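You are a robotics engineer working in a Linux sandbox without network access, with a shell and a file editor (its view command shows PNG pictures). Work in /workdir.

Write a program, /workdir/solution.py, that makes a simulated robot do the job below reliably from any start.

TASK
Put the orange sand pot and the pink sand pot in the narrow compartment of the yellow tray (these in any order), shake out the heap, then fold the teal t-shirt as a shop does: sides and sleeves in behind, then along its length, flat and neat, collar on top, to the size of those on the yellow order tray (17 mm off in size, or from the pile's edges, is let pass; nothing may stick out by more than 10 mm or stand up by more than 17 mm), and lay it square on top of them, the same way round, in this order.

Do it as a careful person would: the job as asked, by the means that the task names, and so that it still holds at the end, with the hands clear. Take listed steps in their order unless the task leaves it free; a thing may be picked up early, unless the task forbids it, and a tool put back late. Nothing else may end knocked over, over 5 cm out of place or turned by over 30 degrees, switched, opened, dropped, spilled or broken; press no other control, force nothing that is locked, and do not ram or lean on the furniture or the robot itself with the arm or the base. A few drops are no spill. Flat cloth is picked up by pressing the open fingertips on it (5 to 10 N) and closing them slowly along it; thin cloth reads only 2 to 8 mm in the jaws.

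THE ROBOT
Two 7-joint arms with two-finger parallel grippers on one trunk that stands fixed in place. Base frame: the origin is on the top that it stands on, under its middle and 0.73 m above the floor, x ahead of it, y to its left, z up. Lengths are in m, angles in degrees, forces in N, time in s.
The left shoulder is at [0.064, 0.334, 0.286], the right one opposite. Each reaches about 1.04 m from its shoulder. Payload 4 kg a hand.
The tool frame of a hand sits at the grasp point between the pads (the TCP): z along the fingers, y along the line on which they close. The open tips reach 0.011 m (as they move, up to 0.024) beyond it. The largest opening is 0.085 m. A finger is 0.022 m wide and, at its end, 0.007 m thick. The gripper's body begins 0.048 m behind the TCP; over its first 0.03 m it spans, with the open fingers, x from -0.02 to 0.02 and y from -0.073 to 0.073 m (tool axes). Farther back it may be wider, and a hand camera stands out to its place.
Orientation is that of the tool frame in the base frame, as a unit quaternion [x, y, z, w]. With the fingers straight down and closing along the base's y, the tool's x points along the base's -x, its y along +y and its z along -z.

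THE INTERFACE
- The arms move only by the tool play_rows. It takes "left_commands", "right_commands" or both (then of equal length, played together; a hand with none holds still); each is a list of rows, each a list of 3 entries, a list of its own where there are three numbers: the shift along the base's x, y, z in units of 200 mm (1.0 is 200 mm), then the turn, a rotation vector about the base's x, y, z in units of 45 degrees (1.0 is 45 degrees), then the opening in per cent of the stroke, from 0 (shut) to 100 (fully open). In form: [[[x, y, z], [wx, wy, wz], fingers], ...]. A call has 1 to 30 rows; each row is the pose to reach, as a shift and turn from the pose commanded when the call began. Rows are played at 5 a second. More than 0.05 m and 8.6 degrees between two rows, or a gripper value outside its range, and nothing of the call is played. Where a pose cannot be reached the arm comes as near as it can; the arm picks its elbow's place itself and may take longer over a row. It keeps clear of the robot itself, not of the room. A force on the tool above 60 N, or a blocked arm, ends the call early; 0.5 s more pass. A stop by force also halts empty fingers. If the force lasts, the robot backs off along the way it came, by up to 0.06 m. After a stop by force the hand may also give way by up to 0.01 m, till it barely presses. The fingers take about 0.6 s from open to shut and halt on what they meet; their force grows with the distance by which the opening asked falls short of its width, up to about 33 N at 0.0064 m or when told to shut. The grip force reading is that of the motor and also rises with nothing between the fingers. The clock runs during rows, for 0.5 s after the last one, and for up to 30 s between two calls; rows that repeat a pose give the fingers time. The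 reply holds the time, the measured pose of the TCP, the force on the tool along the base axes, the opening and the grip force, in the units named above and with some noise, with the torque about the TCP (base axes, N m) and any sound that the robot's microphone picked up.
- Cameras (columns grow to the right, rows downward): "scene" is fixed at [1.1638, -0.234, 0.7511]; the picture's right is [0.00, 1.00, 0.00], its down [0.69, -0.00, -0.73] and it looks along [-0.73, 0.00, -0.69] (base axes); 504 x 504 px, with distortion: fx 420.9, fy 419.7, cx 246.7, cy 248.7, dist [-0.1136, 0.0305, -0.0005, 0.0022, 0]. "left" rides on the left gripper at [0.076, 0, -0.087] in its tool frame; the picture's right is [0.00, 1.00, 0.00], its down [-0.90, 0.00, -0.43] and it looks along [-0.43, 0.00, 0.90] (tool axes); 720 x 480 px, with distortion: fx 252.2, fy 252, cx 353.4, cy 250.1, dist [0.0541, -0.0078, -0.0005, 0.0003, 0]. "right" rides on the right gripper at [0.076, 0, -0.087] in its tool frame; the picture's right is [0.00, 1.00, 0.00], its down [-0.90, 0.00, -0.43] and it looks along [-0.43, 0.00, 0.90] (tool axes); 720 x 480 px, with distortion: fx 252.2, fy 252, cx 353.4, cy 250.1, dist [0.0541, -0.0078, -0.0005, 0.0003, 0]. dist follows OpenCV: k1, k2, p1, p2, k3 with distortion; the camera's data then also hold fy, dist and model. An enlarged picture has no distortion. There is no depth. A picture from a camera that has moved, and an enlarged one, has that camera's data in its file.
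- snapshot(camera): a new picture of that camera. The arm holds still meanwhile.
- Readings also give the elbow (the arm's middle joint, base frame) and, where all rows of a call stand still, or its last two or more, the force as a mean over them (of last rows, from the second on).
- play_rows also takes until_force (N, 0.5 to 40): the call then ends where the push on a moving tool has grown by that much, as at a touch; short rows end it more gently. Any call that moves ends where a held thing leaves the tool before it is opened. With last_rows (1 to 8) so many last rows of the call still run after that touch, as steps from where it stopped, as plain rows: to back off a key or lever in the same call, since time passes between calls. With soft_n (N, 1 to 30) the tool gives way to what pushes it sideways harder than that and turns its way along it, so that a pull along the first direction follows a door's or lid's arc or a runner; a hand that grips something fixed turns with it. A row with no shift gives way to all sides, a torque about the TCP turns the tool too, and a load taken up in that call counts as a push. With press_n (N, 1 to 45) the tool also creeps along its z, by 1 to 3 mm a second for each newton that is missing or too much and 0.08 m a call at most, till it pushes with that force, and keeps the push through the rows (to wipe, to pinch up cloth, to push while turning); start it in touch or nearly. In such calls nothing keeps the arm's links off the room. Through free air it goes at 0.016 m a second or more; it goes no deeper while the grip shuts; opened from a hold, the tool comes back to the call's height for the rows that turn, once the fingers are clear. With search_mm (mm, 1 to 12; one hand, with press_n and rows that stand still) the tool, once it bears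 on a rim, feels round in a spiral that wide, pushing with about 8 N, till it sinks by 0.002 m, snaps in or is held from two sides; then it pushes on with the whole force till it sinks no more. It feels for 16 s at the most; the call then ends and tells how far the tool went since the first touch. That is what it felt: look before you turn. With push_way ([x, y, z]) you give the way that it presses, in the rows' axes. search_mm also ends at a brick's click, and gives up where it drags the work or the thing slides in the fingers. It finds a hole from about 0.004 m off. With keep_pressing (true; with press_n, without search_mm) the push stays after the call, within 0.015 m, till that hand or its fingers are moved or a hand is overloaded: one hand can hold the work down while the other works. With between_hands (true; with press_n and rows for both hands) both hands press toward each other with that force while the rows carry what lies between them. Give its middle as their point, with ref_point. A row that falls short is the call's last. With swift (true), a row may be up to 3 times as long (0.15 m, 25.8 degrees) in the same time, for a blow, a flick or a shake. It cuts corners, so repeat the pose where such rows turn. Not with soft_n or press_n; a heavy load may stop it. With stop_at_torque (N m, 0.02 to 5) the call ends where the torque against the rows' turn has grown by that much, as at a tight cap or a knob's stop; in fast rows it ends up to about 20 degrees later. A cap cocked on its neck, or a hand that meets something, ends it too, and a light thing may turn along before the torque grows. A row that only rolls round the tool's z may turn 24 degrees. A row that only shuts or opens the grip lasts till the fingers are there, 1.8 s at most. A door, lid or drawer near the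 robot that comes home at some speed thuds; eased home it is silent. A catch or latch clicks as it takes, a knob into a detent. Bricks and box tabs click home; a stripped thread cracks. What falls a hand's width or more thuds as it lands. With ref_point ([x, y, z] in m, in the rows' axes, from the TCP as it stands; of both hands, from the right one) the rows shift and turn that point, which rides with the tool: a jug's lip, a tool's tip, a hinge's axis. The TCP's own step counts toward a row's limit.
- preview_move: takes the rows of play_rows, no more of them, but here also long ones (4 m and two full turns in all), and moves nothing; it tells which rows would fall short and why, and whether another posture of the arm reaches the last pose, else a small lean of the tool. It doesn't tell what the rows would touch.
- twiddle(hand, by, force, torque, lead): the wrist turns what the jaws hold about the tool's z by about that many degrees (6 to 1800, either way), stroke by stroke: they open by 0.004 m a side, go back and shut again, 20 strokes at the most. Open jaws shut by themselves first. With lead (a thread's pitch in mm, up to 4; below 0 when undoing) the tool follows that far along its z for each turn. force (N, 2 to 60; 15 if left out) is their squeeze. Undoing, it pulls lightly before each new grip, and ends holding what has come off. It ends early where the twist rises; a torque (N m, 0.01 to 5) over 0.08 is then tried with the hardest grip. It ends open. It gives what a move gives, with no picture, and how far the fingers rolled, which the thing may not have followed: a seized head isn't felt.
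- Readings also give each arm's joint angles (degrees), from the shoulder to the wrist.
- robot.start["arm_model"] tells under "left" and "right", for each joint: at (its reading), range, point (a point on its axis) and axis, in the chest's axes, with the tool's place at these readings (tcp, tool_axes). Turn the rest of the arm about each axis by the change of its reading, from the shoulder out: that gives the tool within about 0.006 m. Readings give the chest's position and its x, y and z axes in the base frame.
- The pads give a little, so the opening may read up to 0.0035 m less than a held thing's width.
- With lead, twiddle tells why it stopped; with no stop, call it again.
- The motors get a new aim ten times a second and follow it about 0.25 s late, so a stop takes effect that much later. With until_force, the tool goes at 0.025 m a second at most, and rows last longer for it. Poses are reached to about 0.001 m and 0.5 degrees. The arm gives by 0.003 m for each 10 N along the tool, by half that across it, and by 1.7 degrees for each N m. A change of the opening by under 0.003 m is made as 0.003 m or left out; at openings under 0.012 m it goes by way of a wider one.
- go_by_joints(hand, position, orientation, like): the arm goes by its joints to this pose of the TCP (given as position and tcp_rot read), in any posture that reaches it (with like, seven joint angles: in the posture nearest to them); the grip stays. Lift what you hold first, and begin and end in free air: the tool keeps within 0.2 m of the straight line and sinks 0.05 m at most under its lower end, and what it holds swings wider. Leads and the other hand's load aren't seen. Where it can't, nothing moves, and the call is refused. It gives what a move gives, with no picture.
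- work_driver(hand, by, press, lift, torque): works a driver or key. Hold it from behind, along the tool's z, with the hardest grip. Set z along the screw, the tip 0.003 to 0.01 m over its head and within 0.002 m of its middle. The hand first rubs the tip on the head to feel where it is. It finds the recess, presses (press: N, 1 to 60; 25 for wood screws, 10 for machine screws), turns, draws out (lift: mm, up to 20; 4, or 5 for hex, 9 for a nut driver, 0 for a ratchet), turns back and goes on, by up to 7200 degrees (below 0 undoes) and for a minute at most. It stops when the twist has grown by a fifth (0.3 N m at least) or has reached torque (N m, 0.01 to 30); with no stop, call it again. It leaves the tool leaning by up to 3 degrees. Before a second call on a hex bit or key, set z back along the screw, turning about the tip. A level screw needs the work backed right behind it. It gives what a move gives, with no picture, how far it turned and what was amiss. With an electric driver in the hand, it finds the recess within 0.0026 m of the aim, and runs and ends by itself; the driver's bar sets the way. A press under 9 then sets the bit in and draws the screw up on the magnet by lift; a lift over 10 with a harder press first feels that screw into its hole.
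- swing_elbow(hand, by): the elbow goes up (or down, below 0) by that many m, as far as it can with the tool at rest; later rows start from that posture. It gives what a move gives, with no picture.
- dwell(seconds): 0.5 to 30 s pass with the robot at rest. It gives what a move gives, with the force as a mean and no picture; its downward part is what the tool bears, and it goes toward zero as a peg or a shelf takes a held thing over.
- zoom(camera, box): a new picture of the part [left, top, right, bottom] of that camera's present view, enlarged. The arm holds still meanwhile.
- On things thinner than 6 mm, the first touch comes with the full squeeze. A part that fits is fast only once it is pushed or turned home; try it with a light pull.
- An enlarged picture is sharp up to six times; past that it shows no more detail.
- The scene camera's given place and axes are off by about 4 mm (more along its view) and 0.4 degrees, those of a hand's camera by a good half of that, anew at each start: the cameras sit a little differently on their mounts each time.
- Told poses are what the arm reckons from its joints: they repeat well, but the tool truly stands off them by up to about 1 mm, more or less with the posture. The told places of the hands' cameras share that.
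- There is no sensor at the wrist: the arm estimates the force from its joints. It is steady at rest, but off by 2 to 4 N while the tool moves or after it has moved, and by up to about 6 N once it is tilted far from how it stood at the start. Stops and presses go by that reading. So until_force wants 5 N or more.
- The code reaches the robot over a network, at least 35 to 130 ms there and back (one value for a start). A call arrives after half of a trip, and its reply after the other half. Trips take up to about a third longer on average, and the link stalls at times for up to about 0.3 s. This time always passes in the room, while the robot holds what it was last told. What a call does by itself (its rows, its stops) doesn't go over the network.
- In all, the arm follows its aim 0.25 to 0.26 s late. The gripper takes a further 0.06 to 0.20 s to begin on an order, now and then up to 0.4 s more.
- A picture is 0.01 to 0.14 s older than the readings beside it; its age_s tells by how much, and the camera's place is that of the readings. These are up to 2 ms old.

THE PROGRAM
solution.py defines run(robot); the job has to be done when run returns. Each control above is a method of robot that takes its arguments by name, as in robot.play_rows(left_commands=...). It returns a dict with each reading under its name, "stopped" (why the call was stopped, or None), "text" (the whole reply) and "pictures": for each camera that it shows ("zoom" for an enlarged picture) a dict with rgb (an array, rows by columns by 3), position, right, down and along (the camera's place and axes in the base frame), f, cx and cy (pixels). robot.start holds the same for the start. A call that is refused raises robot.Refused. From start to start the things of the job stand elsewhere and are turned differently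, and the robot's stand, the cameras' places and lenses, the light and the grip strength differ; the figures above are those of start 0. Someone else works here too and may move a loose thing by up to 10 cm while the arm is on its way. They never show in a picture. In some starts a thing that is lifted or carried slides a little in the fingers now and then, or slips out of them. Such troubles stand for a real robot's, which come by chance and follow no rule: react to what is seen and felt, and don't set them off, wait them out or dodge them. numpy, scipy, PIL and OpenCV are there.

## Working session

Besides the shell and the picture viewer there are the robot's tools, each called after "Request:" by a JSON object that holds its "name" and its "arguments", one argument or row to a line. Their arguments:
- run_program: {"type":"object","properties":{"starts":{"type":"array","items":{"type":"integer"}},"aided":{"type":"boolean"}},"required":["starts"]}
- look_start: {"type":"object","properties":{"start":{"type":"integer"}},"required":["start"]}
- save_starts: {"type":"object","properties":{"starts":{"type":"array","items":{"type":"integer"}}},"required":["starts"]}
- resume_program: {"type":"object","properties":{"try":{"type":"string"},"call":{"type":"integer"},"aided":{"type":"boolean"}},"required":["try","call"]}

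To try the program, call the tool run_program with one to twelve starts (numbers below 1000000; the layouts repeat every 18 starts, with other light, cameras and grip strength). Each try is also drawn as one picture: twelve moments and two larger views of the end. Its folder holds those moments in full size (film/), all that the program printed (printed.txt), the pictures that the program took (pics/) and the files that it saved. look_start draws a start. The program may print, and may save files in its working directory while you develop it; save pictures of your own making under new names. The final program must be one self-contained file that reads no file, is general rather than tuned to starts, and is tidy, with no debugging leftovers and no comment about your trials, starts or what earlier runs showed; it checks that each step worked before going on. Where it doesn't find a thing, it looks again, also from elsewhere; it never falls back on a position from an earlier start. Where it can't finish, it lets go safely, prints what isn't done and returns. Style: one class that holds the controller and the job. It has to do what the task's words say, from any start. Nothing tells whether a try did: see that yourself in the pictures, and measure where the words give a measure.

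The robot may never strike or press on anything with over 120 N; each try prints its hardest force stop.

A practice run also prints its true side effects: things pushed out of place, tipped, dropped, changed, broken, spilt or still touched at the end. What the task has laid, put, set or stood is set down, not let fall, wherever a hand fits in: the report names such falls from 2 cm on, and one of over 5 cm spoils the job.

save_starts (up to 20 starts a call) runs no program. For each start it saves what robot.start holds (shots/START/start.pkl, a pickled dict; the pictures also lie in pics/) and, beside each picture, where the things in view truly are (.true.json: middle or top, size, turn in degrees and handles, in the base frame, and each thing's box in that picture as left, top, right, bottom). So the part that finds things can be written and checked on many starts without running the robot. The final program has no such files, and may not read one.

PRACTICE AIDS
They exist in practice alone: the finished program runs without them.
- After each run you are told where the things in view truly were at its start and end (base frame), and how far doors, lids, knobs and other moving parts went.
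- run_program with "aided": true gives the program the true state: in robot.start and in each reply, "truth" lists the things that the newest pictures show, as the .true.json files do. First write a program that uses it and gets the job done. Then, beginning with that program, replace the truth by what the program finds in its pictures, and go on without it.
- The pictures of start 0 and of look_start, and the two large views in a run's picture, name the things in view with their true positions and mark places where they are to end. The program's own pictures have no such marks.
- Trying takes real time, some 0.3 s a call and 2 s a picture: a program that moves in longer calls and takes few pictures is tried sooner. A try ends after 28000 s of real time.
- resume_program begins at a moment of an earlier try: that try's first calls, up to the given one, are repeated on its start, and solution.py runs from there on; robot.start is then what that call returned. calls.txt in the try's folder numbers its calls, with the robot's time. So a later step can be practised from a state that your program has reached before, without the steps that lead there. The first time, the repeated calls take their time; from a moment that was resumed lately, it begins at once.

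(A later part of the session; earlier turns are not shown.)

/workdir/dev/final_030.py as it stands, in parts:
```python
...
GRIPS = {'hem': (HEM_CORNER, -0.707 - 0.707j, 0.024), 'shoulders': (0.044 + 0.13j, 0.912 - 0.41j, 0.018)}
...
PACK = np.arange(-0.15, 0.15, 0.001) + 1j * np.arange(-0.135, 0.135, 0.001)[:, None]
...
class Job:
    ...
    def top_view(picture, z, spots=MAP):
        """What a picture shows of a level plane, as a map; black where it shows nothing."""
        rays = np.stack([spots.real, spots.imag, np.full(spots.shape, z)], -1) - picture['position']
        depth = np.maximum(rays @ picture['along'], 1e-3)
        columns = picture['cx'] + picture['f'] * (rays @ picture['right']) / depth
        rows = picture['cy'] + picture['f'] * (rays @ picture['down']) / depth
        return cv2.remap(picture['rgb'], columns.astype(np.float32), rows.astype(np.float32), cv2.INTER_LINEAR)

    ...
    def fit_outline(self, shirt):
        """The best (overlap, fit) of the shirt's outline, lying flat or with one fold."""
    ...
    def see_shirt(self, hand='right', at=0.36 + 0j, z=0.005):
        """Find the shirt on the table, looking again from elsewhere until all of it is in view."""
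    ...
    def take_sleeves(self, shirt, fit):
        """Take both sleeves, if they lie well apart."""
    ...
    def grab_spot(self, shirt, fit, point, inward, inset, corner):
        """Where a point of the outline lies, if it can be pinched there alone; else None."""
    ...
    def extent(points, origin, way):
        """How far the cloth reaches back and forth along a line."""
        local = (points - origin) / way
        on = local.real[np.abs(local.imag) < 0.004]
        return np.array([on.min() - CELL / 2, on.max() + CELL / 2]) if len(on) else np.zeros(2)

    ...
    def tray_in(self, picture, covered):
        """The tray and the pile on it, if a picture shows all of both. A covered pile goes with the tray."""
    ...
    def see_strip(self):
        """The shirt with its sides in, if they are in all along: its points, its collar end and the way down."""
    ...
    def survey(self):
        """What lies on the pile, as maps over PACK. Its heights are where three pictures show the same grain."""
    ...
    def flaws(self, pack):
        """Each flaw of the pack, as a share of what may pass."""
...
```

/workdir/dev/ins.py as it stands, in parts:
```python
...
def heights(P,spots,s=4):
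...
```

Request:
{"name": "run_program", "arguments": {
  "starts": [148,149,150,151,152,153,154,155,156,157,158,159]
}}

```text
start 148: the program ran to its end; ended at 1078 s after 496 calls; force stops 0; side effects: none; picture: runs/030_start148/film.png
truly, at the start (base frame, m): orange sand pot middle [0.517, -0.236, 0.022], turned 35.0 degrees; narrow compartment of the yellow tray top [0.741, -0.287, 0.004], turned 3.0 degrees; pink sand pot middle [0.516, -0.164, 0.022], turned -3.0 degrees; teal t-shirt middle [0.235, -0.159, 0.032], its own corners (two of the hem, then the upper outer ends) [[0.239, -0.238, 0.001], [0.23, -0.166, 0.001], [0.333, -0.11, 0.001], [0.158, -0.214, 0.001]], the middle of its top edge [0.257, -0.075, 0.005], 20% lying open; batik mat middle [0.692, 0.18, 0.024], its own corners [[0.651, 0.261, 0.001], [0.789, 0.179, 0.003], [0.74, 0.238, 0.024], [0.624, 0.122, 0.001]], 22% lying open; folded teal t-shirt middle [0.732, -0.109, 0.035], turned 4.0 degrees
truly, at the end (base frame, m): orange sand pot middle [0.787, -0.282, 0.026], turned 38.0 degrees; narrow compartment of the yellow tray top [0.741, -0.287, 0.004], turned 3.0 degrees; pink sand pot middle [0.696, -0.287, 0.026], turned -4.0 degrees; teal t-shirt middle [0.727, -0.121, 0.059], its own corners (two of the hem, then the upper outer ends) [[0.667, -0.05, 0.047], [0.766, -0.022, 0.055], [0.693, -0.047, 0.056], [0.733, -0.07, 0.052]], the middle of its top edge [0.716, -0.015, 0.047], 29% lying open; batik mat middle [0.692, 0.18, 0.023], its own corners [[0.651, 0.261, 0.001], [0.79, 0.179, 0.003], [0.739, 0.235, 0.024], [0.628, 0.119, 0.001]], 22% lying open; yellow order tray middle [0.733, -0.152, 0.008], turned 3.0 degrees; folded teal t-shirt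 middle [0.731, -0.109, 0.035], turned 4.0 degrees
Not good enough: the folded t-shirt is off in size.
Not good enough: the folded t-shirt is off in size; the folded t-shirt sticks out.
Done: the sand pots are in the narrow compartment, and the t-shirt lies folded on the pile.

start 149: the program ran to its end; ended at 1400 s after 616 calls; force stops 0; side effects: none; picture: runs/030_start149/film.png
truly, at the start (base frame, m): orange sand pot middle [0.506, -0.22, 0.022], turned -5.0 degrees; narrow compartment of the yellow tray top [0.727, -0.294, 0.004], turned -5.0 degrees; pink sand pot middle [0.517, -0.121, 0.022], turned -5.0 degrees; teal t-shirt middle [0.235, -0.159, 0.032], its own corners (two of the hem, then the upper outer ends) [[0.239, -0.238, 0.001], [0.23, -0.166, 0.001], [0.333, -0.11, 0.001], [0.158, -0.214, 0.001]], the middle of its top edge [0.257, -0.075, 0.005], 20% lying open
truly, at the end (base frame, m): orange sand pot middle [0.776, -0.297, 0.026], turned -3.0 degrees; narrow compartment of the yellow tray top [0.727, -0.294, 0.004], turned -5.0 degrees; pink sand pot middle [0.686, -0.291, 0.026], turned -12.0 degrees; teal t-shirt middle [0.751, -0.127, 0.059], its own corners (two of the hem, then the upper outer ends) [[0.695, -0.024, 0.05], [0.831, -0.058, 0.052], [0.705, -0.07, 0.062], [0.785, -0.093, 0.051]], the middle of its top edge [0.769, -0.014, 0.047], 27% lying open; batik mat middle [0.692, 0.18, 0.023], its own corners [[0.651, 0.261, 0.001], [0.79, 0.179, 0.003], [0.739, 0.235, 0.025], [0.627, 0.119, 0.001]], 22% lying open; yellow order tray middle [0.739, -0.159, 0.008], turned -5.0 degrees
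Not good enough: the folded t-shirt is off in size; the folded t-shirt is off the edges of the pile; the folded t-shirt sticks out; the folded t-shirt is creased; the folded t-shirt stands up.
Not good enough: the folded t-shirt is off in size; the folded t-shirt sticks out; the folded t-shirt is creased.
Not good enough: the folded t-shirt is off in size; the folded t-shirt is off the edges of the pile.
Done: the sand pots are in the narrow compartment, and the t-shirt lies folded on the pile.

start 150: the program ran to its end; ended at 2007 s after 864 calls; force stops 0; side effects: none; picture: runs/030_start150/film.png
truly, at the start (base frame, m): orange sand pot middle [0.518, -0.224, 0.022], turned -27.0 degrees; narrow compartment of the yellow tray top [0.772, -0.28, 0.004], turned 0.0 degrees; pink sand pot middle [0.519, -0.147, 0.022], turned 0.0 degrees; teal t-shirt middle [0.235, -0.159, 0.032], its own corners (two of the hem, then the upper outer ends) [[0.239, -0.238, 0.001], [0.23, -0.166, 0.001], [0.333, -0.11, 0.001], [0.158, -0.214, 0.001]], the middle of its top edge [0.257, -0.075, 0.005], 20% lying open; batik mat middle [0.692, 0.18, 0.024], its own corners [[0.651, 0.261, 0.001], [0.789, 0.179, 0.003], [0.74, 0.238, 0.024], [0.624, 0.122, 0.001]], 22% lying open; folded teal t-shirt middle [0.773, -0.102, 0.035], turned 0.0 degrees; folded teal t-shirt middle [0.771, -0.103, 0.014], turned -1.0 degrees; yellow order tray middle [0.772, -0.144, 0.008], turned 0.0 degrees
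truly, at the end (base frame, m): orange sand pot middle [0.821, -0.279, 0.026], turned -24.0 degrees; narrow compartment of the yellow tray top [0.772, -0.279, 0.004], turned 0.0 degrees; pink sand pot middle [0.729, -0.278, 0.026], turned 0.0 degrees; teal t-shirt middle [0.769, -0.116, 0.058], its own corners (two of the hem, then the upper outer ends) [[0.717, -0.012, 0.051], [0.831, -0.027, 0.056], [0.715, -0.075, 0.063], [0.797, -0.073, 0.051]], the middle of its top edge [0.766, -0.004, 0.047], 27% lying open; batik mat middle [0.693, 0.18, 0.022], its own corners [[0.651, 0.261, 0.001], [0.79, 0.179, 0.003], [0.739, 0.234, 0.025], [0.627, 0.119, 0.001]], 22% lying open
Trying again: the sand pot was not where it had been seen.
Not good enough: the folded t-shirt is off in size; the folded t-shirt is off the edges of the pile; the folded t-shirt sticks out.
Not good enough: the folded t-shirt is off in size; the folded t-shirt stands up.
Not good enough: the folded t-shirt is off the edges of the pile; the folded t-shirt stands up.
Not good enough: the folded t-shirt is off in size; the folded t-shirt is off the edges of the pile; the folded t-shirt sticks out; the folded t-shirt stands up.
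Done: the sand pots are in the narrow compartment, and the t-shirt lies folded on the pile.

start 151: the program ran to its end; ended at 786 s after 362 calls; force stops 0; side effects: none; picture: runs/030_start151/film.png
truly, at the start (base frame, m): orange sand pot middle [0.5, -0.242, 0.022], turned 15.0 degrees; narrow compartment of the yellow tray top [0.692, -0.302, 0.004], turned 2.0 degrees; pink sand pot middle [0.51, -0.123, 0.022], turned 4.0 degrees; teal t-shirt middle [0.253, -0.165, 0.032], its own corners (two of the hem, then the upper outer ends) [[0.249, -0.086, 0.001], [0.258, -0.158, 0.001], [0.155, -0.214, 0.001], [0.33, -0.11, 0.001]], the middle of its top edge [0.231, -0.249, 0.005], 20% lying open; folded teal t-shirt middle [0.685, -0.124, 0.035], turned 3.0 degrees; folded teal t-shirt middle [0.684, -0.126, 0.014], turned 2.0 degrees; yellow order tray middle [0.686, -0.167, 0.008], turned 2.0 degrees
truly, at the end (base frame, m): orange sand pot middle [0.735, -0.3, 0.026], turned 14.0 degrees; narrow compartment of the yellow tray top [0.692, -0.302, 0.004], turned 2.0 degrees; pink sand pot middle [0.643, -0.303, 0.026], turned 4.0 degrees; teal t-shirt middle [0.686, -0.14, 0.06], its own corners (two of the hem, then the upper outer ends) [[0.63, -0.051, 0.05], [0.725, -0.062, 0.058], [0.688, -0.074, 0.059], [0.726, -0.116, 0.055]], the middle of its top edge [0.679, -0.026, 0.047], 28% lying open; batik mat middle [0.693, 0.18, 0.022], its own corners [[0.651, 0.261, 0.001], [0.79, 0.179, 0.002], [0.739, 0.233, 0.026], [0.625, 0.12, 0.001]], 22% lying open; yellow order tray middle [0.686, -0.167, 0.008], turned 2.0 degrees; folded teal t-shirt middle [0.684, -0.124, 0.035], turned 3.0 degrees; folded teal t-shirt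 middle [0.683, -0.126, 0.014], turned 2.0 degrees
Not good enough: the folded t-shirt stands up.
Done: the sand pots are in the narrow compartment, and the t-shirt lies folded on the pile.

start 152: the program ran to its end; ended at 3125 s after 1345 calls; force stops 13, the hardest at 64 N; side effects: none; picture: runs/030_start152/film.png
truly, at the start (base frame, m): orange sand pot middle [0.523, -0.281, 0.022], turned 10.0 degrees; narrow compartment of the yellow tray top [0.753, -0.312, 0.004], turned 3.0 degrees; pink sand pot middle [0.523, -0.173, 0.022], turned 0.0 degrees; teal t-shirt middle [0.253, -0.165, 0.032], its own corners (two of the hem, then the upper outer ends) [[0.249, -0.086, 0.001], [0.258, -0.158, 0.001], [0.155, -0.214, 0.001], [0.33, -0.11, 0.001]], the middle of its top edge [0.231, -0.249, 0.005], 20% lying open; folded teal t-shirt middle [0.744, -0.134, 0.035], turned 4.0 degrees
truly, at the end (base frame, m): orange sand pot middle [0.801, -0.308, 0.026], turned 13.0 degrees; narrow compartment of the yellow tray top [0.753, -0.312, 0.004], turned 3.0 degrees; pink sand pot middle [0.709, -0.313, 0.026], turned -1.0 degrees; teal t-shirt middle [0.312, -0.035, 0.01], its own corners (two of the hem, then the upper outer ends) [[0.365, 0.169, 0.002], [0.288, 0.149, 0.002], [0.324, -0.145, 0.001], [0.456, -0.089, 0.001]], the middle of its top edge [0.281, -0.217, 0.002], 54% lying open; batik mat middle [0.692, 0.18, 0.022], its own corners [[0.651, 0.261, 0.001], [0.79, 0.179, 0.003], [0.739, 0.234, 0.025], [0.626, 0.12, 0.001]], 22% lying open; yellow order tray middle [0.745, -0.176, 0.008], turned 3.0 degrees; folded teal t-shirt middle [0.743, -0.131, 0.035], turned 3.0 degrees
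Not good enough: the folded t-shirt stands up.
Not good enough: the folded t-shirt is off in size; the folded t-shirt stands up.
Not good enough: the folded t-shirt is off in size; the folded t-shirt is off the edges of the pile; the folded t-shirt sticks out.
Not good enough: the folded t-shirt sticks out; the folded t-shirt stands up.
Not good enough: the cloth slipped or caught on the way.
Not good enough: the folded t-shirt is off in size; the folded t-shirt sticks out; the folded t-shirt stands up.
Trying again: the cloth could not be pinched up.
Trying again: the cloth could not be pinched up.
Trying again: the cloth could not be pinched up.
Trying again: the cloth could not be pinched up.
Trying again: the cloth could not be pinched up.
Trying again: the cloth could not be pinched up.
Trying again: the cloth could not be pinched up.
Trying again: the cloth could not be pinched up.
Trying again: the cloth could not be pinched up.
Trying again: the cloth could not be pinched up.
Trying again: the cloth could not be pinched up.
Trying again: the cloth could not be pinched up.
Trying again: the cloth could not be pinched up.
Trying again: the cloth could not be pinched up.
Trying again: the cloth could not be pinched up.
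Not done: folding the t-shirt onto the pile (the t-shirt would not lie open).

start 153: the program ran to its end; ended at 356 s after 164 calls; force stops 0; side effects: none; picture: runs/030_start153/film.png
truly, at the start (base frame, m): orange sand pot middle [0.502, -0.248, 0.022], turned -30.0 degrees; narrow compartment of the yellow tray top [0.688, -0.276, 0.004], turned -8.0 degrees; pink sand pot middle [0.516, -0.137, 0.022], turned 5.0 degrees; teal t-shirt middle [0.253, -0.165, 0.032], its own corners (two of the hem, then the upper outer ends) [[0.249, -0.086, 0.001], [0.258, -0.158, 0.001], [0.155, -0.214, 0.001], [0.33, -0.11, 0.001]], the middle of its top edge [0.231, -0.249, 0.005], 20% lying open; folded teal t-shirt middle [0.715, -0.1, 0.035], turned -8.0 degrees; folded teal t-shirt middle [0.713, -0.101, 0.014], turned -9.0 degrees; batik mat middle [0.692, 0.181, 0.024], its own corners [[0.651, 0.261, 0.001], [0.789, 0.179, 0.003], [0.74, 0.238, 0.024], [0.624, 0.122, 0.001]], 22% lying open; yellow order tray middle [0.708, -0.141, 0.008], turned -8.0 degrees
truly, at the end (base frame, m): orange sand pot middle [0.737, -0.277, 0.026], turned -30.0 degrees; narrow compartment of the yellow tray top [0.688, -0.276, 0.004], turned -8.0 degrees; pink sand pot middle [0.648, -0.264, 0.026], turned 8.0 degrees; teal t-shirt middle [0.721, -0.108, 0.059], its own corners (two of the hem, then the upper outer ends) [[0.673, 0.0, 0.049], [0.785, -0.042, 0.05], [0.709, -0.048, 0.061], [0.741, -0.077, 0.055]], the middle of its top edge [0.741, 0.005, 0.047], 27% lying open; batik mat middle [0.692, 0.18, 0.024], its own corners [[0.651, 0.261, 0.001], [0.789, 0.179, 0.003], [0.739, 0.237, 0.023], [0.624, 0.122, 0.001]], 22% lying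 open; yellow order tray middle [0.708, -0.142, 0.008], turned -8.0 degrees; folded teal t-shirt middle [0.715, -0.1, 0.035], turned -8.0 degrees; folded teal t-shirt middle [0.713, -0.101, 0.014], turned -9.0 degrees
Trying again: the sand pot was not where it had been seen.
Done: the sand pots are in the narrow compartment, and the t-shirt lies folded on the pile.

start 154: the program ran to its end; ended at 1662 s after 742 calls; force stops 0; side effects: none; picture: runs/030_start154/film.png
truly, at the start (base frame, m): orange sand pot middle [0.504, -0.277, 0.022], turned 10.0 degrees; narrow compartment of the yellow tray top [0.739, -0.291, 0.004], turned 5.0 degrees; pink sand pot middle [0.515, -0.171, 0.022], turned 4.0 degrees; teal t-shirt middle [0.253, -0.165, 0.032], its own corners (two of the hem, then the upper outer ends) [[0.249, -0.086, 0.001], [0.258, -0.158, 0.001], [0.155, -0.214, 0.001], [0.33, -0.11, 0.001]], the middle of its top edge [0.231, -0.249, 0.005], 20% lying open; folded teal t-shirt middle [0.724, -0.114, 0.035], turned 5.0 degrees; folded teal t-shirt middle [0.723, -0.116, 0.014], turned 5.0 degrees; batik mat middle [0.692, 0.18, 0.024], its own corners [[0.651, 0.261, 0.001], [0.789, 0.179, 0.003], [0.74, 0.238, 0.024], [0.624, 0.122, 0.001]], 22% lying open; yellow order tray middle [0.727, -0.156, 0.008], turned 5.0 degrees
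truly, at the end (base frame, m): orange sand pot middle [0.785, -0.286, 0.026], turned 20.0 degrees; narrow compartment of the yellow tray top [0.739, -0.291, 0.004], turned 5.0 degrees; pink sand pot middle [0.694, -0.295, 0.026], turned 5.0 degrees; teal t-shirt middle [0.716, -0.13, 0.059], its own corners (two of the hem, then the upper outer ends) [[0.667, -0.052, 0.048], [0.76, -0.053, 0.052], [0.67, -0.093, 0.068], [0.761, -0.085, 0.056]], the middle of its top edge [0.709, -0.015, 0.047], 27% lying open; batik mat middle [0.692, 0.18, 0.023], its own corners [[0.651, 0.261, 0.001], [0.79, 0.179, 0.003], [0.74, 0.236, 0.024], [0.628, 0.119, 0.001]], 22% lying open; yellow order tray middle [0.727, -0.156, 0.008], turned 5.0 degrees; folded teal t-shirt middle [0.724, -0.113, 0.035], turned 5.0 degrees; folded teal t-shirt middle [0.722, -0.115, 0.014], turned 4.0 degrees
Not good enough: the folded t-shirt is off the edges of the pile; the folded t-shirt stands up.
Trying again: the cloth slipped or caught on the way.
Not good enough: the folded t-shirt is off in size.
Done: the sand pots are in the narrow compartment, and the t-shirt lies folded on the pile.

start 155: the program ran to its end; ended at 383 s after 178 calls; force stops 0; side effects: none; picture: runs/030_start155/film.png
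truly, at the start (base frame, m): orange sand pot middle [0.513, -0.261, 0.022], turned 16.0 degrees; narrow compartment of the yellow tray top [0.709, -0.304, 0.004], turned -6.0 degrees; pink sand pot middle [0.516, -0.125, 0.022], turned 26.0 degrees; teal t-shirt middle [0.235, -0.159, 0.032], its own corners (two of the hem, then the upper outer ends) [[0.239, -0.238, 0.001], [0.23, -0.166, 0.001], [0.333, -0.11, 0.001], [0.158, -0.214, 0.001]], the middle of its top edge [0.257, -0.075, 0.005], 20% lying open; folded teal t-shirt middle [0.73, -0.127, 0.035], turned -6.0 degrees; batik mat middle [0.692, 0.181, 0.024], its own corners [[0.651, 0.261, 0.001], [0.789, 0.179, 0.003], [0.74, 0.238, 0.024], [0.624, 0.122, 0.001]], 22% lying open
truly, at the end (base frame, m): orange sand pot middle [0.759, -0.308, 0.026], turned 20.0 degrees; narrow compartment of the yellow tray top [0.709, -0.304, 0.004], turned -6.0 degrees; pink sand pot middle [0.667, -0.297, 0.026], turned 25.0 degrees; teal t-shirt middle [0.729, -0.145, 0.059], its own corners (two of the hem, then the upper outer ends) [[0.654, -0.034, 0.047], [0.774, -0.07, 0.054], [0.696, -0.082, 0.061], [0.734, -0.12, 0.056]], the middle of its top edge [0.75, -0.035, 0.047], 28% lying open; batik mat middle [0.692, 0.181, 0.024], its own corners [[0.651, 0.261, 0.001], [0.789, 0.179, 0.003], [0.74, 0.238, 0.024], [0.624, 0.122, 0.001]], 22% lying open; yellow order tray middle [0.724, -0.169, 0.008], turned -6.0 degrees; folded teal t-shirt middle [0.729, -0.127, 0.035], turned -6.0 degrees; folded teal t-shirt middle [0.728, -0.129, 0.014], turned -7.0 degrees
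Done: the sand pots are in the narrow compartment, and the t-shirt lies folded on the pile.

start 156: the program ran to its end; ended at 3974 s after 1681 calls; force stops 0; side effects: none; picture: runs/030_start156/film.png
truly, at the start (base frame, m): orange sand pot middle [0.513, -0.247, 0.022], turned 13.0 degrees; narrow compartment of the yellow tray top [0.725, -0.295, 0.004], turned 8.0 degrees; pink sand pot middle [0.512, -0.142, 0.022], turned -8.0 degrees; teal t-shirt middle [0.253, -0.165, 0.032], its own corners (two of the hem, then the upper outer ends) [[0.249, -0.086, 0.001], [0.258, -0.158, 0.001], [0.155, -0.214, 0.001], [0.33, -0.11, 0.001]], the middle of its top edge [0.231, -0.249, 0.005], 20% lying open; folded teal t-shirt middle [0.701, -0.118, 0.035], turned 8.0 degrees; batik mat middle [0.692, 0.18, 0.024], its own corners [[0.651, 0.261, 0.001], [0.789, 0.179, 0.003], [0.74, 0.238, 0.024], [0.624, 0.122, 0.001]], 22% lying open; folded teal t-shirt middle [0.7, -0.12, 0.014], turned 8.0 degrees; yellow order tray middle [0.706, -0.16, 0.008], turned 8.0 degrees
truly, at the end (base frame, m): orange sand pot middle [0.769, -0.289, 0.026], turned 20.0 degrees; narrow compartment of the yellow tray top [0.725, -0.295, 0.004], turned 8.0 degrees; pink sand pot middle [0.68, -0.301, 0.026], turned -8.0 degrees; teal t-shirt middle [0.696, -0.125, 0.059], its own corners (two of the hem, then the upper outer ends) [[0.621, -0.048, 0.052], [0.723, -0.012, 0.057], [0.647, -0.1, 0.071], [0.7, -0.061, 0.057]], the middle of its top edge [0.669, -0.024, 0.048], 27% lying open; batik mat middle [0.692, 0.18, 0.023], its own corners [[0.651, 0.261, 0.001], [0.79, 0.179, 0.003], [0.739, 0.235, 0.024], [0.628, 0.119, 0.001]], 22%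 lying open; yellow order tray middle [0.706, -0.16, 0.008], turned 8.0 degrees; folded teal t-shirt middle [0.701, -0.117, 0.035], turned 8.0 degrees; folded teal t-shirt middle [0.7, -0.12, 0.014], turned 7.0 degrees
Not good enough: the folded t-shirt is off in size.
Not good enough: the folded t-shirt is off in size.
Not good enough: the folded t-shirt is off in size.
Not good enough: the folded t-shirt is off in size; the folded t-shirt is off the edges of the pile; the folded t-shirt sticks out; the folded t-shirt is creased.
Not good enough: the folded t-shirt is off in size; the folded t-shirt is off the edges of the pile.
Not good enough: the folded t-shirt is off the edges of the pile.
Not good enough: the folded t-shirt is off in size.
Not good enough: the folded t-shirt is off the edges of the pile; the folded t-shirt sticks out.
Not done: folding the t-shirt onto the pile (the folded t-shirt is off the edges of the pile; the folded t-shirt sticks out).

start 157: the program ran to its end; ended at 301 s after 142 calls; force stops 0; side effects: none; picture: runs/030_start157/film.png
truly, at the start (base frame, m): orange sand pot middle [0.496, -0.266, 0.022], turned -11.0 degrees; narrow compartment of the yellow tray top [0.725, -0.285, 0.004], turned -9.0 degrees; pink sand pot middle [0.516, -0.116, 0.022], turned 11.0 degrees; teal t-shirt middle [0.253, -0.165, 0.032], its own corners (two of the hem, then the upper outer ends) [[0.249, -0.086, 0.001], [0.258, -0.158, 0.001], [0.155, -0.214, 0.001], [0.33, -0.11, 0.001]], the middle of its top edge [0.231, -0.249, 0.005], 20% lying open
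truly, at the end (base frame, m): orange sand pot middle [0.765, -0.293, 0.026], turned -11.0 degrees; narrow compartment of the yellow tray top [0.725, -0.285, 0.004], turned -9.0 degrees; pink sand pot middle [0.675, -0.277, 0.026], turned 11.0 degrees; teal t-shirt middle [0.749, -0.131, 0.058], its own corners (two of the hem, then the upper outer ends) [[0.694, -0.032, 0.05], [0.84, -0.059, 0.054], [0.715, -0.106, 0.071], [0.785, -0.107, 0.05]], the middle of its top edge [0.761, -0.018, 0.047], 27% lying open; batik mat middle [0.692, 0.18, 0.023], its own corners [[0.651, 0.261, 0.001], [0.79, 0.179, 0.003], [0.739, 0.234, 0.025], [0.625, 0.121, 0.001]], 22% lying open
Done: the sand pots are in the narrow compartment, and the t-shirt lies folded on the pile.

start 158: the program ran to its end; ended at 2579 s after 1136 calls; force stops 0; side effects: none; picture: runs/030_start158/film.png
truly, at the start (base frame, m): orange sand pot middle [0.5, -0.237, 0.022], turned 21.0 degrees; narrow compartment of the yellow tray top [0.719, -0.291, 0.004], turned -5.0 degrees; pink sand pot middle [0.511, -0.142, 0.022], turned 5.0 degrees; teal t-shirt middle [0.235, -0.159, 0.032], its own corners (two of the hem, then the upper outer ends) [[0.239, -0.238, 0.001], [0.23, -0.166, 0.001], [0.333, -0.11, 0.001], [0.158, -0.214, 0.001]], the middle of its top edge [0.257, -0.075, 0.005], 20% lying open; folded teal t-shirt middle [0.736, -0.114, 0.035], turned -5.0 degrees
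truly, at the end (base frame, m): orange sand pot middle [0.767, -0.288, 0.026], turned 22.0 degrees; narrow compartment of the yellow tray top [0.719, -0.291, 0.004], turned -5.0 degrees; pink sand pot middle [0.677, -0.283, 0.026], turned 5.0 degrees; teal t-shirt middle [0.732, -0.115, 0.058], its own corners (two of the hem, then the upper outer ends) [[0.687, -0.008, 0.048], [0.838, -0.023, 0.055], [0.698, -0.064, 0.069], [0.775, -0.071, 0.053]], the middle of its top edge [0.731, -0.013, 0.047], 28% lying open; batik mat middle [0.693, 0.18, 0.022], its own corners [[0.651, 0.261, 0.001], [0.79, 0.179, 0.003], [0.74, 0.234, 0.027], [0.628, 0.117, 0.001]], 22% lying open; yellow order tray middle [0.731, -0.156, 0.008], turned -5.0 degrees
Not good enough: the folded t-shirt is off in size; the folded t-shirt stands up.
Not good enough: the folded t-shirt is off in size; the folded t-shirt sticks out; the folded t-shirt is creased; the folded t-shirt stands up.
Not good enough: the folded t-shirt stands up.
Not good enough: the folded t-shirt is off in size.
Not good enough: the folded t-shirt is off in size.
Done: the sand pots are in the narrow compartment, and the t-shirt lies folded on the pile.

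start 159: the program ran to its end; ended at 2133 s after 887 calls; force stops 1, the hardest at 60 N; side effects: none; picture: runs/030_start159/film.png
truly, at the start (base frame, m): orange sand pot middle [0.496, -0.276, 0.022], turned -19.0 degrees; narrow compartment of the yellow tray top [0.684, -0.295, 0.004], turned -12.0 degrees; pink sand pot middle [0.512, -0.142, 0.022], turned 1.0 degrees; teal t-shirt middle [0.253, -0.165, 0.032], its own corners (two of the hem, then the upper outer ends) [[0.249, -0.086, 0.001], [0.258, -0.158, 0.001], [0.155, -0.214, 0.001], [0.33, -0.11, 0.001]], the middle of its top edge [0.231, -0.249, 0.005], 20% lying open; folded teal t-shirt middle [0.723, -0.121, 0.035], turned -12.0 degrees
truly, at the end (base frame, m): orange sand pot middle [0.73, -0.303, 0.026], turned -19.0 degrees; narrow compartment of the yellow tray top [0.684, -0.295, 0.004], turned -12.0 degrees; pink sand pot middle [0.642, -0.283, 0.026], turned 1.0 degrees; teal t-shirt middle [0.721, -0.14, 0.059], its own corners (two of the hem, then the upper outer ends) [[0.71, -0.049, 0.049], [0.797, -0.055, 0.06], [0.693, -0.082, 0.069], [0.763, -0.092, 0.058]], the middle of its top edge [0.743, -0.031, 0.047], 27% lying open; batik mat middle [0.692, 0.18, 0.023], its own corners [[0.651, 0.261, 0.001], [0.79, 0.179, 0.003], [0.74, 0.236, 0.024], [0.626, 0.12, 0.001]], 22% lying open; yellow order tray middle [0.713, -0.162, 0.008], turned -12.0 degrees; folded teal t-shirt middle [0.723, -0.12, 0.035], turned -12.0 degrees; folded teal t-shirt middle [0.721, -0.122, 0.014], turned -13.0 degrees
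Not good enough: the folded t-shirt is off in size; the folded t-shirt is off the edges of the pile; the folded t-shirt stands up.
Not good enough: the folded t-shirt is off in size; the folded t-shirt is off the edges of the pile; the folded t-shirt sticks out; the folded t-shirt stands up.
Not good enough: the folded t-shirt sticks out.
Not good enough: the folded t-shirt is off in size; the folded t-shirt stands up.
Done: the sand pots are in the narrow compartment, and the t-shirt lies folded on the pile.
```

```bash
cd /workdir/dev; cat in8.py | head -50; D=/workdir/runs/030_start152; wc -l $D/calls.txt; tail -150 $D/calls.txt | cut -c1-220 | head -60; ls $D/pics | tail -5; cat $D/pics/$(ls $D/pics | grep json | tail -1)
```

```text
from ins import *
import final as J
keys=[f'025_{k}' for k in (100,102,105,107,108,111)]+[f'027_{k}' for k in range(113,123)]
for key in keys:
    pile,P,T=case(key,2)
    for p in P:
        for k in ('position','right','down','along'): p[k]=np.array(p[k])
    D='/workdir/runs/'+key.replace('_','_start'); f=sorted(glob.glob(D+'/pics/*_zoom.png'))[0]; p0=load(f)
    for k in ('position','right','down','along'): p0[k]=np.array(p0[k])
    j=J.Job.__new__(J.Job); v=j.top_view(p0,0); c=v[v[...,0]>10]; p0['rgb']=p0['rgb']/np.median(c/c[:,:1],axis=0)
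    j.tray,j.pile=j.tray_in(p0,False); pr=j.pile.printed; t2,p2=j.tray_in(p0,True)
    j.pile.at,j.pile.collar=pile.at,pile.collar
    j.look=lambda *a:P.pop(0)
    s=j.survey(); F=j.flaws(s)
    print(key,T['top_z'],np.round(pr,3),np.round(t2.size-j.tray.size,3),int((s.cloth>s.teal).sum()),' '.join(f'{v:5.2f}' for v in F.values()))
print(list(F))
1345 /workdir/runs/030_start152/calls.txt
1196 2721.2 s play_rows
1197 2723.7 s play_rows
1198 2728.4 s play_rows
1199 2730.8 s play_rows
1200 2730.9 s zoom
1201 2733.0 s play_rows
1202 2734.2 s play_rows
1203 2735.4 s play_rows
1204 2741.0 s play_rows
1205 2743.8 s play_rows
1206 2746.8 s play_rows
1207 2748.9 s play_rows
1208 2753.0 s play_rows
1209 2754.2 s play_rows
1210 2755.3 s play_rows
1211 2757.2 s play_rows
1212 2759.9 s play_rows
1213 2760.0 s zoom
1214 2763.1 s play_rows
1215 2764.8 s go_by_joints
1216 2767.4 s play_rows
1217 2768.6 s play_rows
1218 2769.9 s play_rows
1219 2771.7 s play_rows
1220 2774.5 s play_rows
1221 2776.9 s play_rows
1222 2781.7 s play_rows
1223 2784.3 s play_rows
1224 2784.4 s zoom
1225 2786.4 s play_rows
1226 2787.7 s play_rows
1227 2788.9 s play_rows
1228 2790.7 s play_rows
1229 2792.0 s play_rows
1230 2793.2 s play_rows
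1231 2794.4 s play_rows
1232 2796.4 s play_rows
1233 2799.1 s play_rows
1234 2802.1 s play_rows
1235 2804.3 s play_rows
1236 2808.6 s play_rows
1237 2809.8 s play_rows
1238 2811.0 s play_rows
1239 2813.4 s play_rows
1240 2816.0 s play_rows
1241 2816.1 s zoom
1242 2825.2 s go_by_joints
1243 2828.3 s go_by_joints
1244 2830.8 s play_rows
1245 2832.3 s play_rows
1246 2833.0 s play_rows
1247 2837.1 s play_rows
1248 2837.2 s zoom
1249 2845.8 s go_by_joints
1250 2848.8 s go_by_joints
1251 2851.7 s play_rows
1252 2853.1 s play_rows
1253 2854.7 s play_rows
1254 2858.3 s play_rows
1255 2858.5 s zoom
969_zoom.png
980_zoom.json
980_zoom.png
993_zoom.json
993_zoom.png
{"position": [0.4399, -0.002, 0.542], "right": [0.0053, -1.0, -0.0013], "down": [-0.9023, -0.0054, 0.4312], "along": [-0.4312, -0.0011, -0.9023], "f": 446.3, "cx": 360.8, "cy": 426.6, "age_s": 0.089}
```

View /workdir/runs/030_start152/film.png

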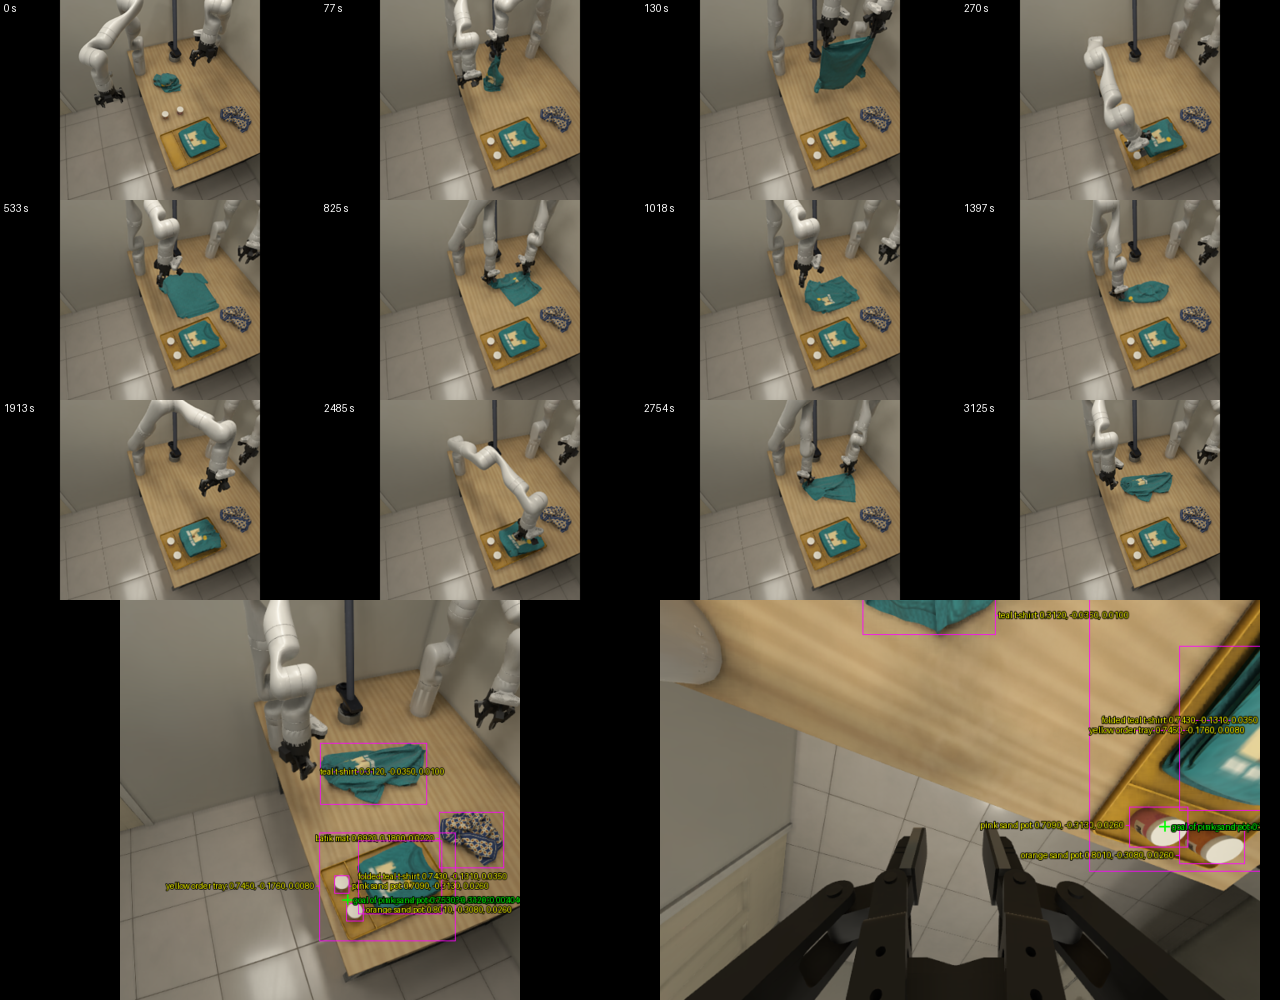

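```bash
cd /workdir/dev; cat > off.py <<'EOF'
import sys,glob,json,cv2,numpy as np,pickle
import final_030 as J
from multiprocessing import Pool
def load(f):
    p=json.load(open(f[:-4]+'.json'))
    for k in ('position','right','down','along'): p[k]=np.array(p[k])
    p['rgb']=cv2.GaussianBlur(cv2.imread(f)[:,:,::-1].astype('f'),(0,0),0.8); return p
def setup(D):
    fs=sorted(glob.glob(D+'/pics/*_zoom.png'),key=lambda f:int(f.split('/')[-1].split('_')[0]))
    j=J.Job.__new__(J.Job); j.tray=j.pile=None
    p0=load(fs[0]); v=j.top_view(p0,0); c=v[v[...,0]>10]; wood=np.median(c/c[:,:1],axis=0)
    def get(f): p=load(f); p['rgb']=p['rgb']/wood; return p
    j.tray,j.pile=j.tray_in(get(fs[0]),False)
    return j,fs,get,wood
def one(D):
    cv2.setNumThreads(1)
    j,fs,get,wood=setup(D); Z=[json.load(open(f[:-4]+'.json'))['position'] for f in fs]
    low=[0.36<z[2]<0.45 and z[0]>0.5 for z in Z]; tray=[0.5<z[2]<0.53 and z[0]>0.52 for z in Z]
    out=[]
    for i in range(len(fs)-3):
        if tray[i] and low[i+1] and low[i+2] and low[i+3] and i>8:
            k=i+1
            while k<len(fs) and low[k]: k+=1
            n=(k-i-1)//3; last=k-3 if k>=len(fs)-0 else k-6
            last=max(last,i+1)
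            j.tray,j.pile=j.tray_in(get(fs[i-2]),False) or (j.tray,j.pile)
            j.tray,j.pile=j.tray_in(get(fs[i]),True) or (j.tray,j.pile)
            P=[get(f) for f in fs[last:last+3]]; j.look=lambda *a:P.pop(0)
            s=j.survey(); F=j.flaws(s)
            j.look=lambda *a:get(fs[i-1]); j.holds=lambda *a:False
            try:
                p,top,down=j.see_strip(); W=[np.ptp(j.extent(p,top+d*down,1j*down)) for d in (0.075,0.225,0.405)]
            except Exception as e: W=[0,0,0]
            c=s.cloth>0; al=np.abs(J.PACK.real[0]+0.0125)<0.0825; sd=[np.where(c,g*J.PACK.imag,0).max(0)[al] for g in (1,-1)]
            out.append(dict(D=D[-3:],F=F,W=W,med=np.median(sd[0]+sd[1]),box=sd[0].max()+sd[1].max(),near=(np.median(sd[0]),sd[0].max()),far=(np.median(sd[1]),sd[1].max()),
              fold=-J.PACK.real[c].min(),col=J.PACK.real[c].max(),top=s.heights.max(),level=np.median(s.heights[70:200,55:220]),view=np.clip(s.view*wood,0,255).astype('B'),h=s.heights,size=j.pile.size,n=n,final=k>=len(fs),pr=J.PACK[s.cloth>s.teal].mean()))
    return out
if __name__=='__main__':
    Ds=sorted(glob.glob(f'/workdir/runs/{sys.argv[1]}_start*'))
    with Pool(2) as p: R=sum(p.map(one,Ds,1),[])
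    pickle.dump(R,open(f'/tmp/off{sys.argv[1]}.pkl','wb')); ims=[]
    for r in R:
        m=lambda v:f'{v*1e3:.0f}'
        print(r['D'],'W',*map(m,r['W']),'| med',m(r['med']),'box',m(r['box']),'near',*map(m,r['near']),'far',*map(m,r['far']),'fold',m(r['fold']),'col',m(r['col']),'lev',m(r['level']),'top',m(r['top']),'pile',m(r['size'].imag),'pr',m(r['pr'].real),m(r['pr'].imag),'|',' '.join(f'{v:5.2f}' for v in r['F'].values()),r['n'],'END'*r['final'])
        im=np.clip(r['view']*200./np.percentile(r['view'][...,0],85),0,255).astype('B')[:,:,::-1].copy(); cv2.rectangle(im,(36,41),(264,229),(0,0,255),1)
        cv2.putText(im,f"{r['D']} {max(r['F'].values()):.2f} {'END'*r['final']}",(3,20),0,.7,(255,255,255),2); ims.append(cv2.resize(im,(220,198),interpolation=cv2.INTER_AREA))
    n=9
    while len(ims)%n: ims.append(ims[0]*0)
    cv2.imwrite('/tmp/m.png',np.vstack([np.hstack(ims[i:i+n]) for i in range(0,len(ims),n)]))
EOF
time timeout 200 python3 off.py 030
cat > o152.py <<'EOF'
from off import *
j,fs,get,wood=setup('/workdir/runs/030_start152'); j.look=lambda *a:get(fs[-1])
s=j.see_shirt(); sc,fit=j.fit_outline(s); print(sc,np.round(fit,3))
for e in ('hem','shoulders'):
    p,i,ins=J.GRIPS[e]; print(e,[j.grab_spot(s,fit,a,b,ins,e=='hem') for a,b in ((p,i),(np.conj(p),np.conj(i)))])
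j.pinch=lambda sp:print('sleeves',sp); j.take_sleeves(s,fit)
EOF
python3 o152.py
```

```text
148 W 170 172 174 | med 171 box 176 near 86 88 far 84 88 fold 113 col 123 lev 70 top 77 pile 188 pr -28 0 | -0.18  0.36  1.02  0.60  0.30  0.00  0.59 3 
148 W 170 172 154 | med 188 box 213 near 92 106 far 96 107 fold 120 col 108 lev 68 top 76 pile 188 pr -41 -4 | -0.06  0.08  1.45  0.75  1.00  0.00  0.53 2 
148 W 174 166 156 | med 185 box 196 near 97 102 far 88 94 fold 121 col 113 lev 70 top 78 pile 188 pr -35 4 | -0.18  0.21  0.45  0.46  0.40  0.02  0.65 3 END
149 W 174 176 168 | med 196 box 211 near 100 113 far 96 98 fold 125 col 105 lev 69 top 82 pile 190 pr -50 -8 | -0.12  0.34  1.23  1.05  1.00  2.29  0.88 2 
149 W 168 170 156 | med 185 box 208 near 92 104 far 93 104 fold 124 col 104 lev 71 top 76 pile 190 pr -55 7 | -0.24  0.49  1.06  0.62  0.90  1.64  0.53 2 
149 W 180 176 160 | med 193 box 204 near 99 104 far 93 100 fold 131 col 106 lev 72 top 80 pile 190 pr -58 7 | -0.29  0.58  0.82  0.98  0.60  0.02  0.76 4 
149 W 170 172 166 | med 184 box 197 near 85 89 far 99 108 fold 118 col 120 lev 71 top 77 pile 190 pr -33 -7 | -0.24  0.24  0.52  0.77  0.50  0.02  0.59 2 END
150 W 166 164 178 | med 185 box 206 near 88 94 far 97 112 fold 125 col 104 lev 72 top 80 pile 188 pr -55 7 | -0.29  0.49  1.06  1.06  1.20  0.02  0.76 2 
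150 W 172 178 158 | med 196 box 210 near 97 105 far 98 105 fold 128 col 105 lev 77 top 84 pile 188 pr -55 -0 | -0.59  0.45  1.29  0.79  0.50  0.00  1.00 3 
150 W 176 178 182 | med 191 box 196 near 95 98 far 96 98 fold 131 col 104 lev 75 top 81 pile 190 pr -59 1 | -0.47  0.53  0.35  0.97  0.26  0.02  0.82 4 
150 W 180 180 192 | med 190 box 206 near 87 91 far 103 115 fold 115 col 121 lev 74 top 83 pile 190 pr -35 -8 | -0.41  0.26  0.94  1.18  0.90  0.24  0.94 2 
150 W 176 174 172 | med 185 box 198 near 95 105 far 90 93 fold 124 col 109 lev 74 top 80 pile 188 pr -46 4 | -0.41  0.20  0.59  0.65  0.70  0.11  0.76 3 END
151 W 170 180 180 | med 179 box 189 near 91 99 far 89 90 fold 111 col 121 lev 71 top 81 pile 188 pr -29 -6 | -0.24  0.37  0.50  0.49  0.50  0.00  0.82 4 
151 W 172 172 160 | med 189 box 199 near 91 96 far 97 103 fold 122 col 109 lev 73 top 78 pile 189 pr -48 5 | -0.35  0.29  0.60  0.51  0.50  0.00  0.65 2 END
152 W 170 170 158 | med 179 box 193 near 94 104 far 85 89 fold 118 col 124 lev 75 top 81 pile 190 pr -30 10 | -0.47  0.46  0.71  0.60  0.66  0.07  0.82 4 
152 W 178 174 146 | med 192 box 196 near 89 90 far 103 106 fold 128 col 124 lev 78 top 94 pile 190 pr -45 -7 | -0.65  0.18  1.32  0.78  0.20  0.02  1.59 2 
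152 W 176 182 184 | med 195 box 216 near 89 101 far 106 115 fold 126 col 112 lev 71 top 80 pile 190 pr -44 -10 | -0.24  0.26  1.52  1.17  0.80  0.49  0.76 2 
152 W 170 166 158 | med 185 box 196 near 91 93 far 94 103 fold 128 col 112 lev 74 top 83 pile 190 pr -50 7 | -0.41  0.38  0.64  0.79  0.80  0.13  0.94 5 
152 W 174 184 186 | med 188 box 208 near 86 98 far 102 110 fold 128 col 113 lev 75 top 86 pile 189 pr -32 -15 | -0.47  0.46  1.12  0.91  1.10  0.36  1.12 2 
153 W 170 180 166 | med 180 box 192 near 83 87 far 97 105 fold 116 col 118 lev 71 top 78 pile 188 pr -32 1 | -0.24  0.24  0.49  0.66  0.70  0.04  0.65 1 END
154 W 164 152 164 | med 187 box 196 near 105 113 far 82 83 fold 116 col 113 lev 69 top 82 pile 189 pr -41 7 | -0.12  0.27  0.42  1.09  0.50  0.02  0.88 4 
154 W 168 170 158 | med 180 box 187 near 93 97 far 86 90 fold 117 col 125 lev 72 top 79 pile 188 pr -28 13 | -0.29  0.56  0.83  0.65  0.30  0.00  0.71 4 
154 W 168 166 152 | med 177 box 188 near 95 102 far 82 86 fold 122 col 115 lev 71 top 76 pile 188 pr -34 11 | -0.24  0.41  0.65  0.71  0.50  0.00  0.53 3 END
155 W 174 172 172 | med 181 box 192 near 87 90 far 95 102 fold 125 col 110 lev 71 top 78 pile 189 pr -40 -2 | -0.24  0.02  0.49  0.66  0.60  0.00  0.65 3 END
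156 W 170 174 168 | med 171 box 175 near 83 86 far 88 89 fold 117 col 125 lev 71 top 76 pile 189 pr -28 -4 | -0.24  0.35  1.04  0.67  0.20  0.02  0.53 3 
156 W 174 174 162 | med 189 box 203 near 94 105 far 95 98 fold 120 col 110 lev 68 top 78 pile 188 pr -47 -2 | -0.06  0.20  0.86  0.64  0.70  0.00  0.65 2 
156 W 168 160 160 | med 179 box 188 near 96 104 far 82 84 fold 123 col 122 lev 70 top 77 pile 188 pr -37 17 | -0.18  0.56  1.05  0.71  0.40  0.20  0.59 3 
156 W 194 168 168 | med 204 box 228 near 84 93 far 120 135 fold 110 col 129 lev 67 top 76 pile 188 pr -32 6 | -0.00  0.32  2.33  2.40  0.90  1.11  0.53 2 
156 W 176 178 170 | med 195 box 212 near 92 102 far 103 110 fold 119 col 115 lev 71 top 81 pile 188 pr -36 -5 | -0.24  0.15  1.39  0.93  0.46  0.00  0.82 2 
156 W 180 186 182 | med 184 box 191 near 87 90 far 97 101 fold 106 col 133 lev 67 top 82 pile 188 pr -26 -12 | -0.00  0.49  0.69  1.14  0.40  0.02  0.88 2 
156 W 176 174 186 | med 181 box 191 near 96 101 far 85 90 fold 116 col 129 lev 68 top 76 pile 188 pr -24 1 | -0.06  0.45  1.04  0.90  0.40  0.02  0.53 3 
156 W 172 168 168 | med 182 box 202 near 95 112 far 87 90 fold 121 col 124 lev 69 top 79 pile 188 pr -39 0 | -0.12  0.07  0.99  1.05  1.20  0.00  0.71 1 END
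157 W 166 172 166 | med 180 box 193 near 90 96 far 90 97 fold 123 col 108 lev 68 top 78 pile 189 pr -45 6 | -0.06  0.27  0.51  0.54  0.50  0.02  0.65 1 END
158 W 180 184 186 | med 192 box 210 near 100 108 far 92 102 fold 110 col 118 lev 75 top 88 pile 190 pr -47 12 | -0.47  0.43  1.18  0.77  0.60  0.02  1.24 2 
158 W 176 176 182 | med 182 box 204 near 89 96 far 96 108 fold 113 col 113 lev 73 top 81 pile 190 pr -37 1 | -0.35  0.11  0.82  0.76  1.00  0.91  0.82 3 
158 W 168 160 168 | med 185 box 191 near 101 105 far 85 86 fold 115 col 114 lev 76 top 87 pile 190 pr -40 -7 | -0.53  0.15  0.27  0.60  0.46  0.53  1.18 4 
158 W 168 164 152 | med 175 box 186 near 88 91 far 87 95 fold 113 col 113 lev 72 top 79 pile 190 pr -45 12 | -0.29  0.42  0.87  0.46  0.60  0.02  0.71 4 
158 W 180 178 186 | med 193 box 208 near 100 109 far 93 99 fold 120 col 111 lev 72 top 82 pile 190 pr -44 0 | -0.29  0.10  1.07  0.83  0.60  0.00  0.88 3 
158 W 174 174 178 | med 187 box 203 near 97 104 far 90 99 fold 112 col 119 lev 73 top 80 pile 190 pr -38 14 | -0.35  0.47  0.77  0.53  0.70  0.04  0.76 3 END
159 W 180 172 150 | med 185 box 192 near 87 89 far 98 103 fold 134 col 124 lev 74 top 88 pile 189 pr -41 -16 | -0.41  0.41  1.77  1.18  0.40  0.31  1.24 2 
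159 W 180 182 178 | med 187 box 207 near 85 91 far 102 116 fold 117 col 117 lev 73 top 82 pile 189 pr -30 -20 | -0.35  0.60  1.05  1.26  1.00  0.31  0.88 2 
159 W 172 174 162 | med 186 box 199 near 91 94 far 96 105 fold 117 col 118 lev 72 top 79 pile 189 pr -33 6 | -0.29  0.30  0.61  0.63  0.80  0.00  0.71 4 
159 W 174 170 164 | med 185 box 199 near 88 95 far 97 104 fold 124 col 126 lev 76 top 88 pile 189 pr -42 -10 | -0.53  0.23  1.30  0.71  0.66  0.07  1.24 2 
159 W 172 162 180 | med 190 box 201 near 94 102 far 96 99 fold 127 col 105 lev 71 top 78 pile 189 pr -57 -1 | -0.24  0.49  0.73  0.75  0.50  0.02  0.65 1 END
0.9164973247077687 [ 0.216 -0.011  1.66   2.96  -0.008  0.216  0.034]
hem [{'at': np.complex128(0.4093272540764584+0.09312006176470519j), 'inward': np.complex128(-0.9447207743023945-0.32787598039218785j)}, {'at': np.complex128(0.33867971818144227+0.16098206893333383j), 'inward': np.complex128(-0.641408158771652-0.7671998264975126j)}]
shoulders [None, None]
real	0m28.638s
user	0m48.658s
sys	0m1.854s
```

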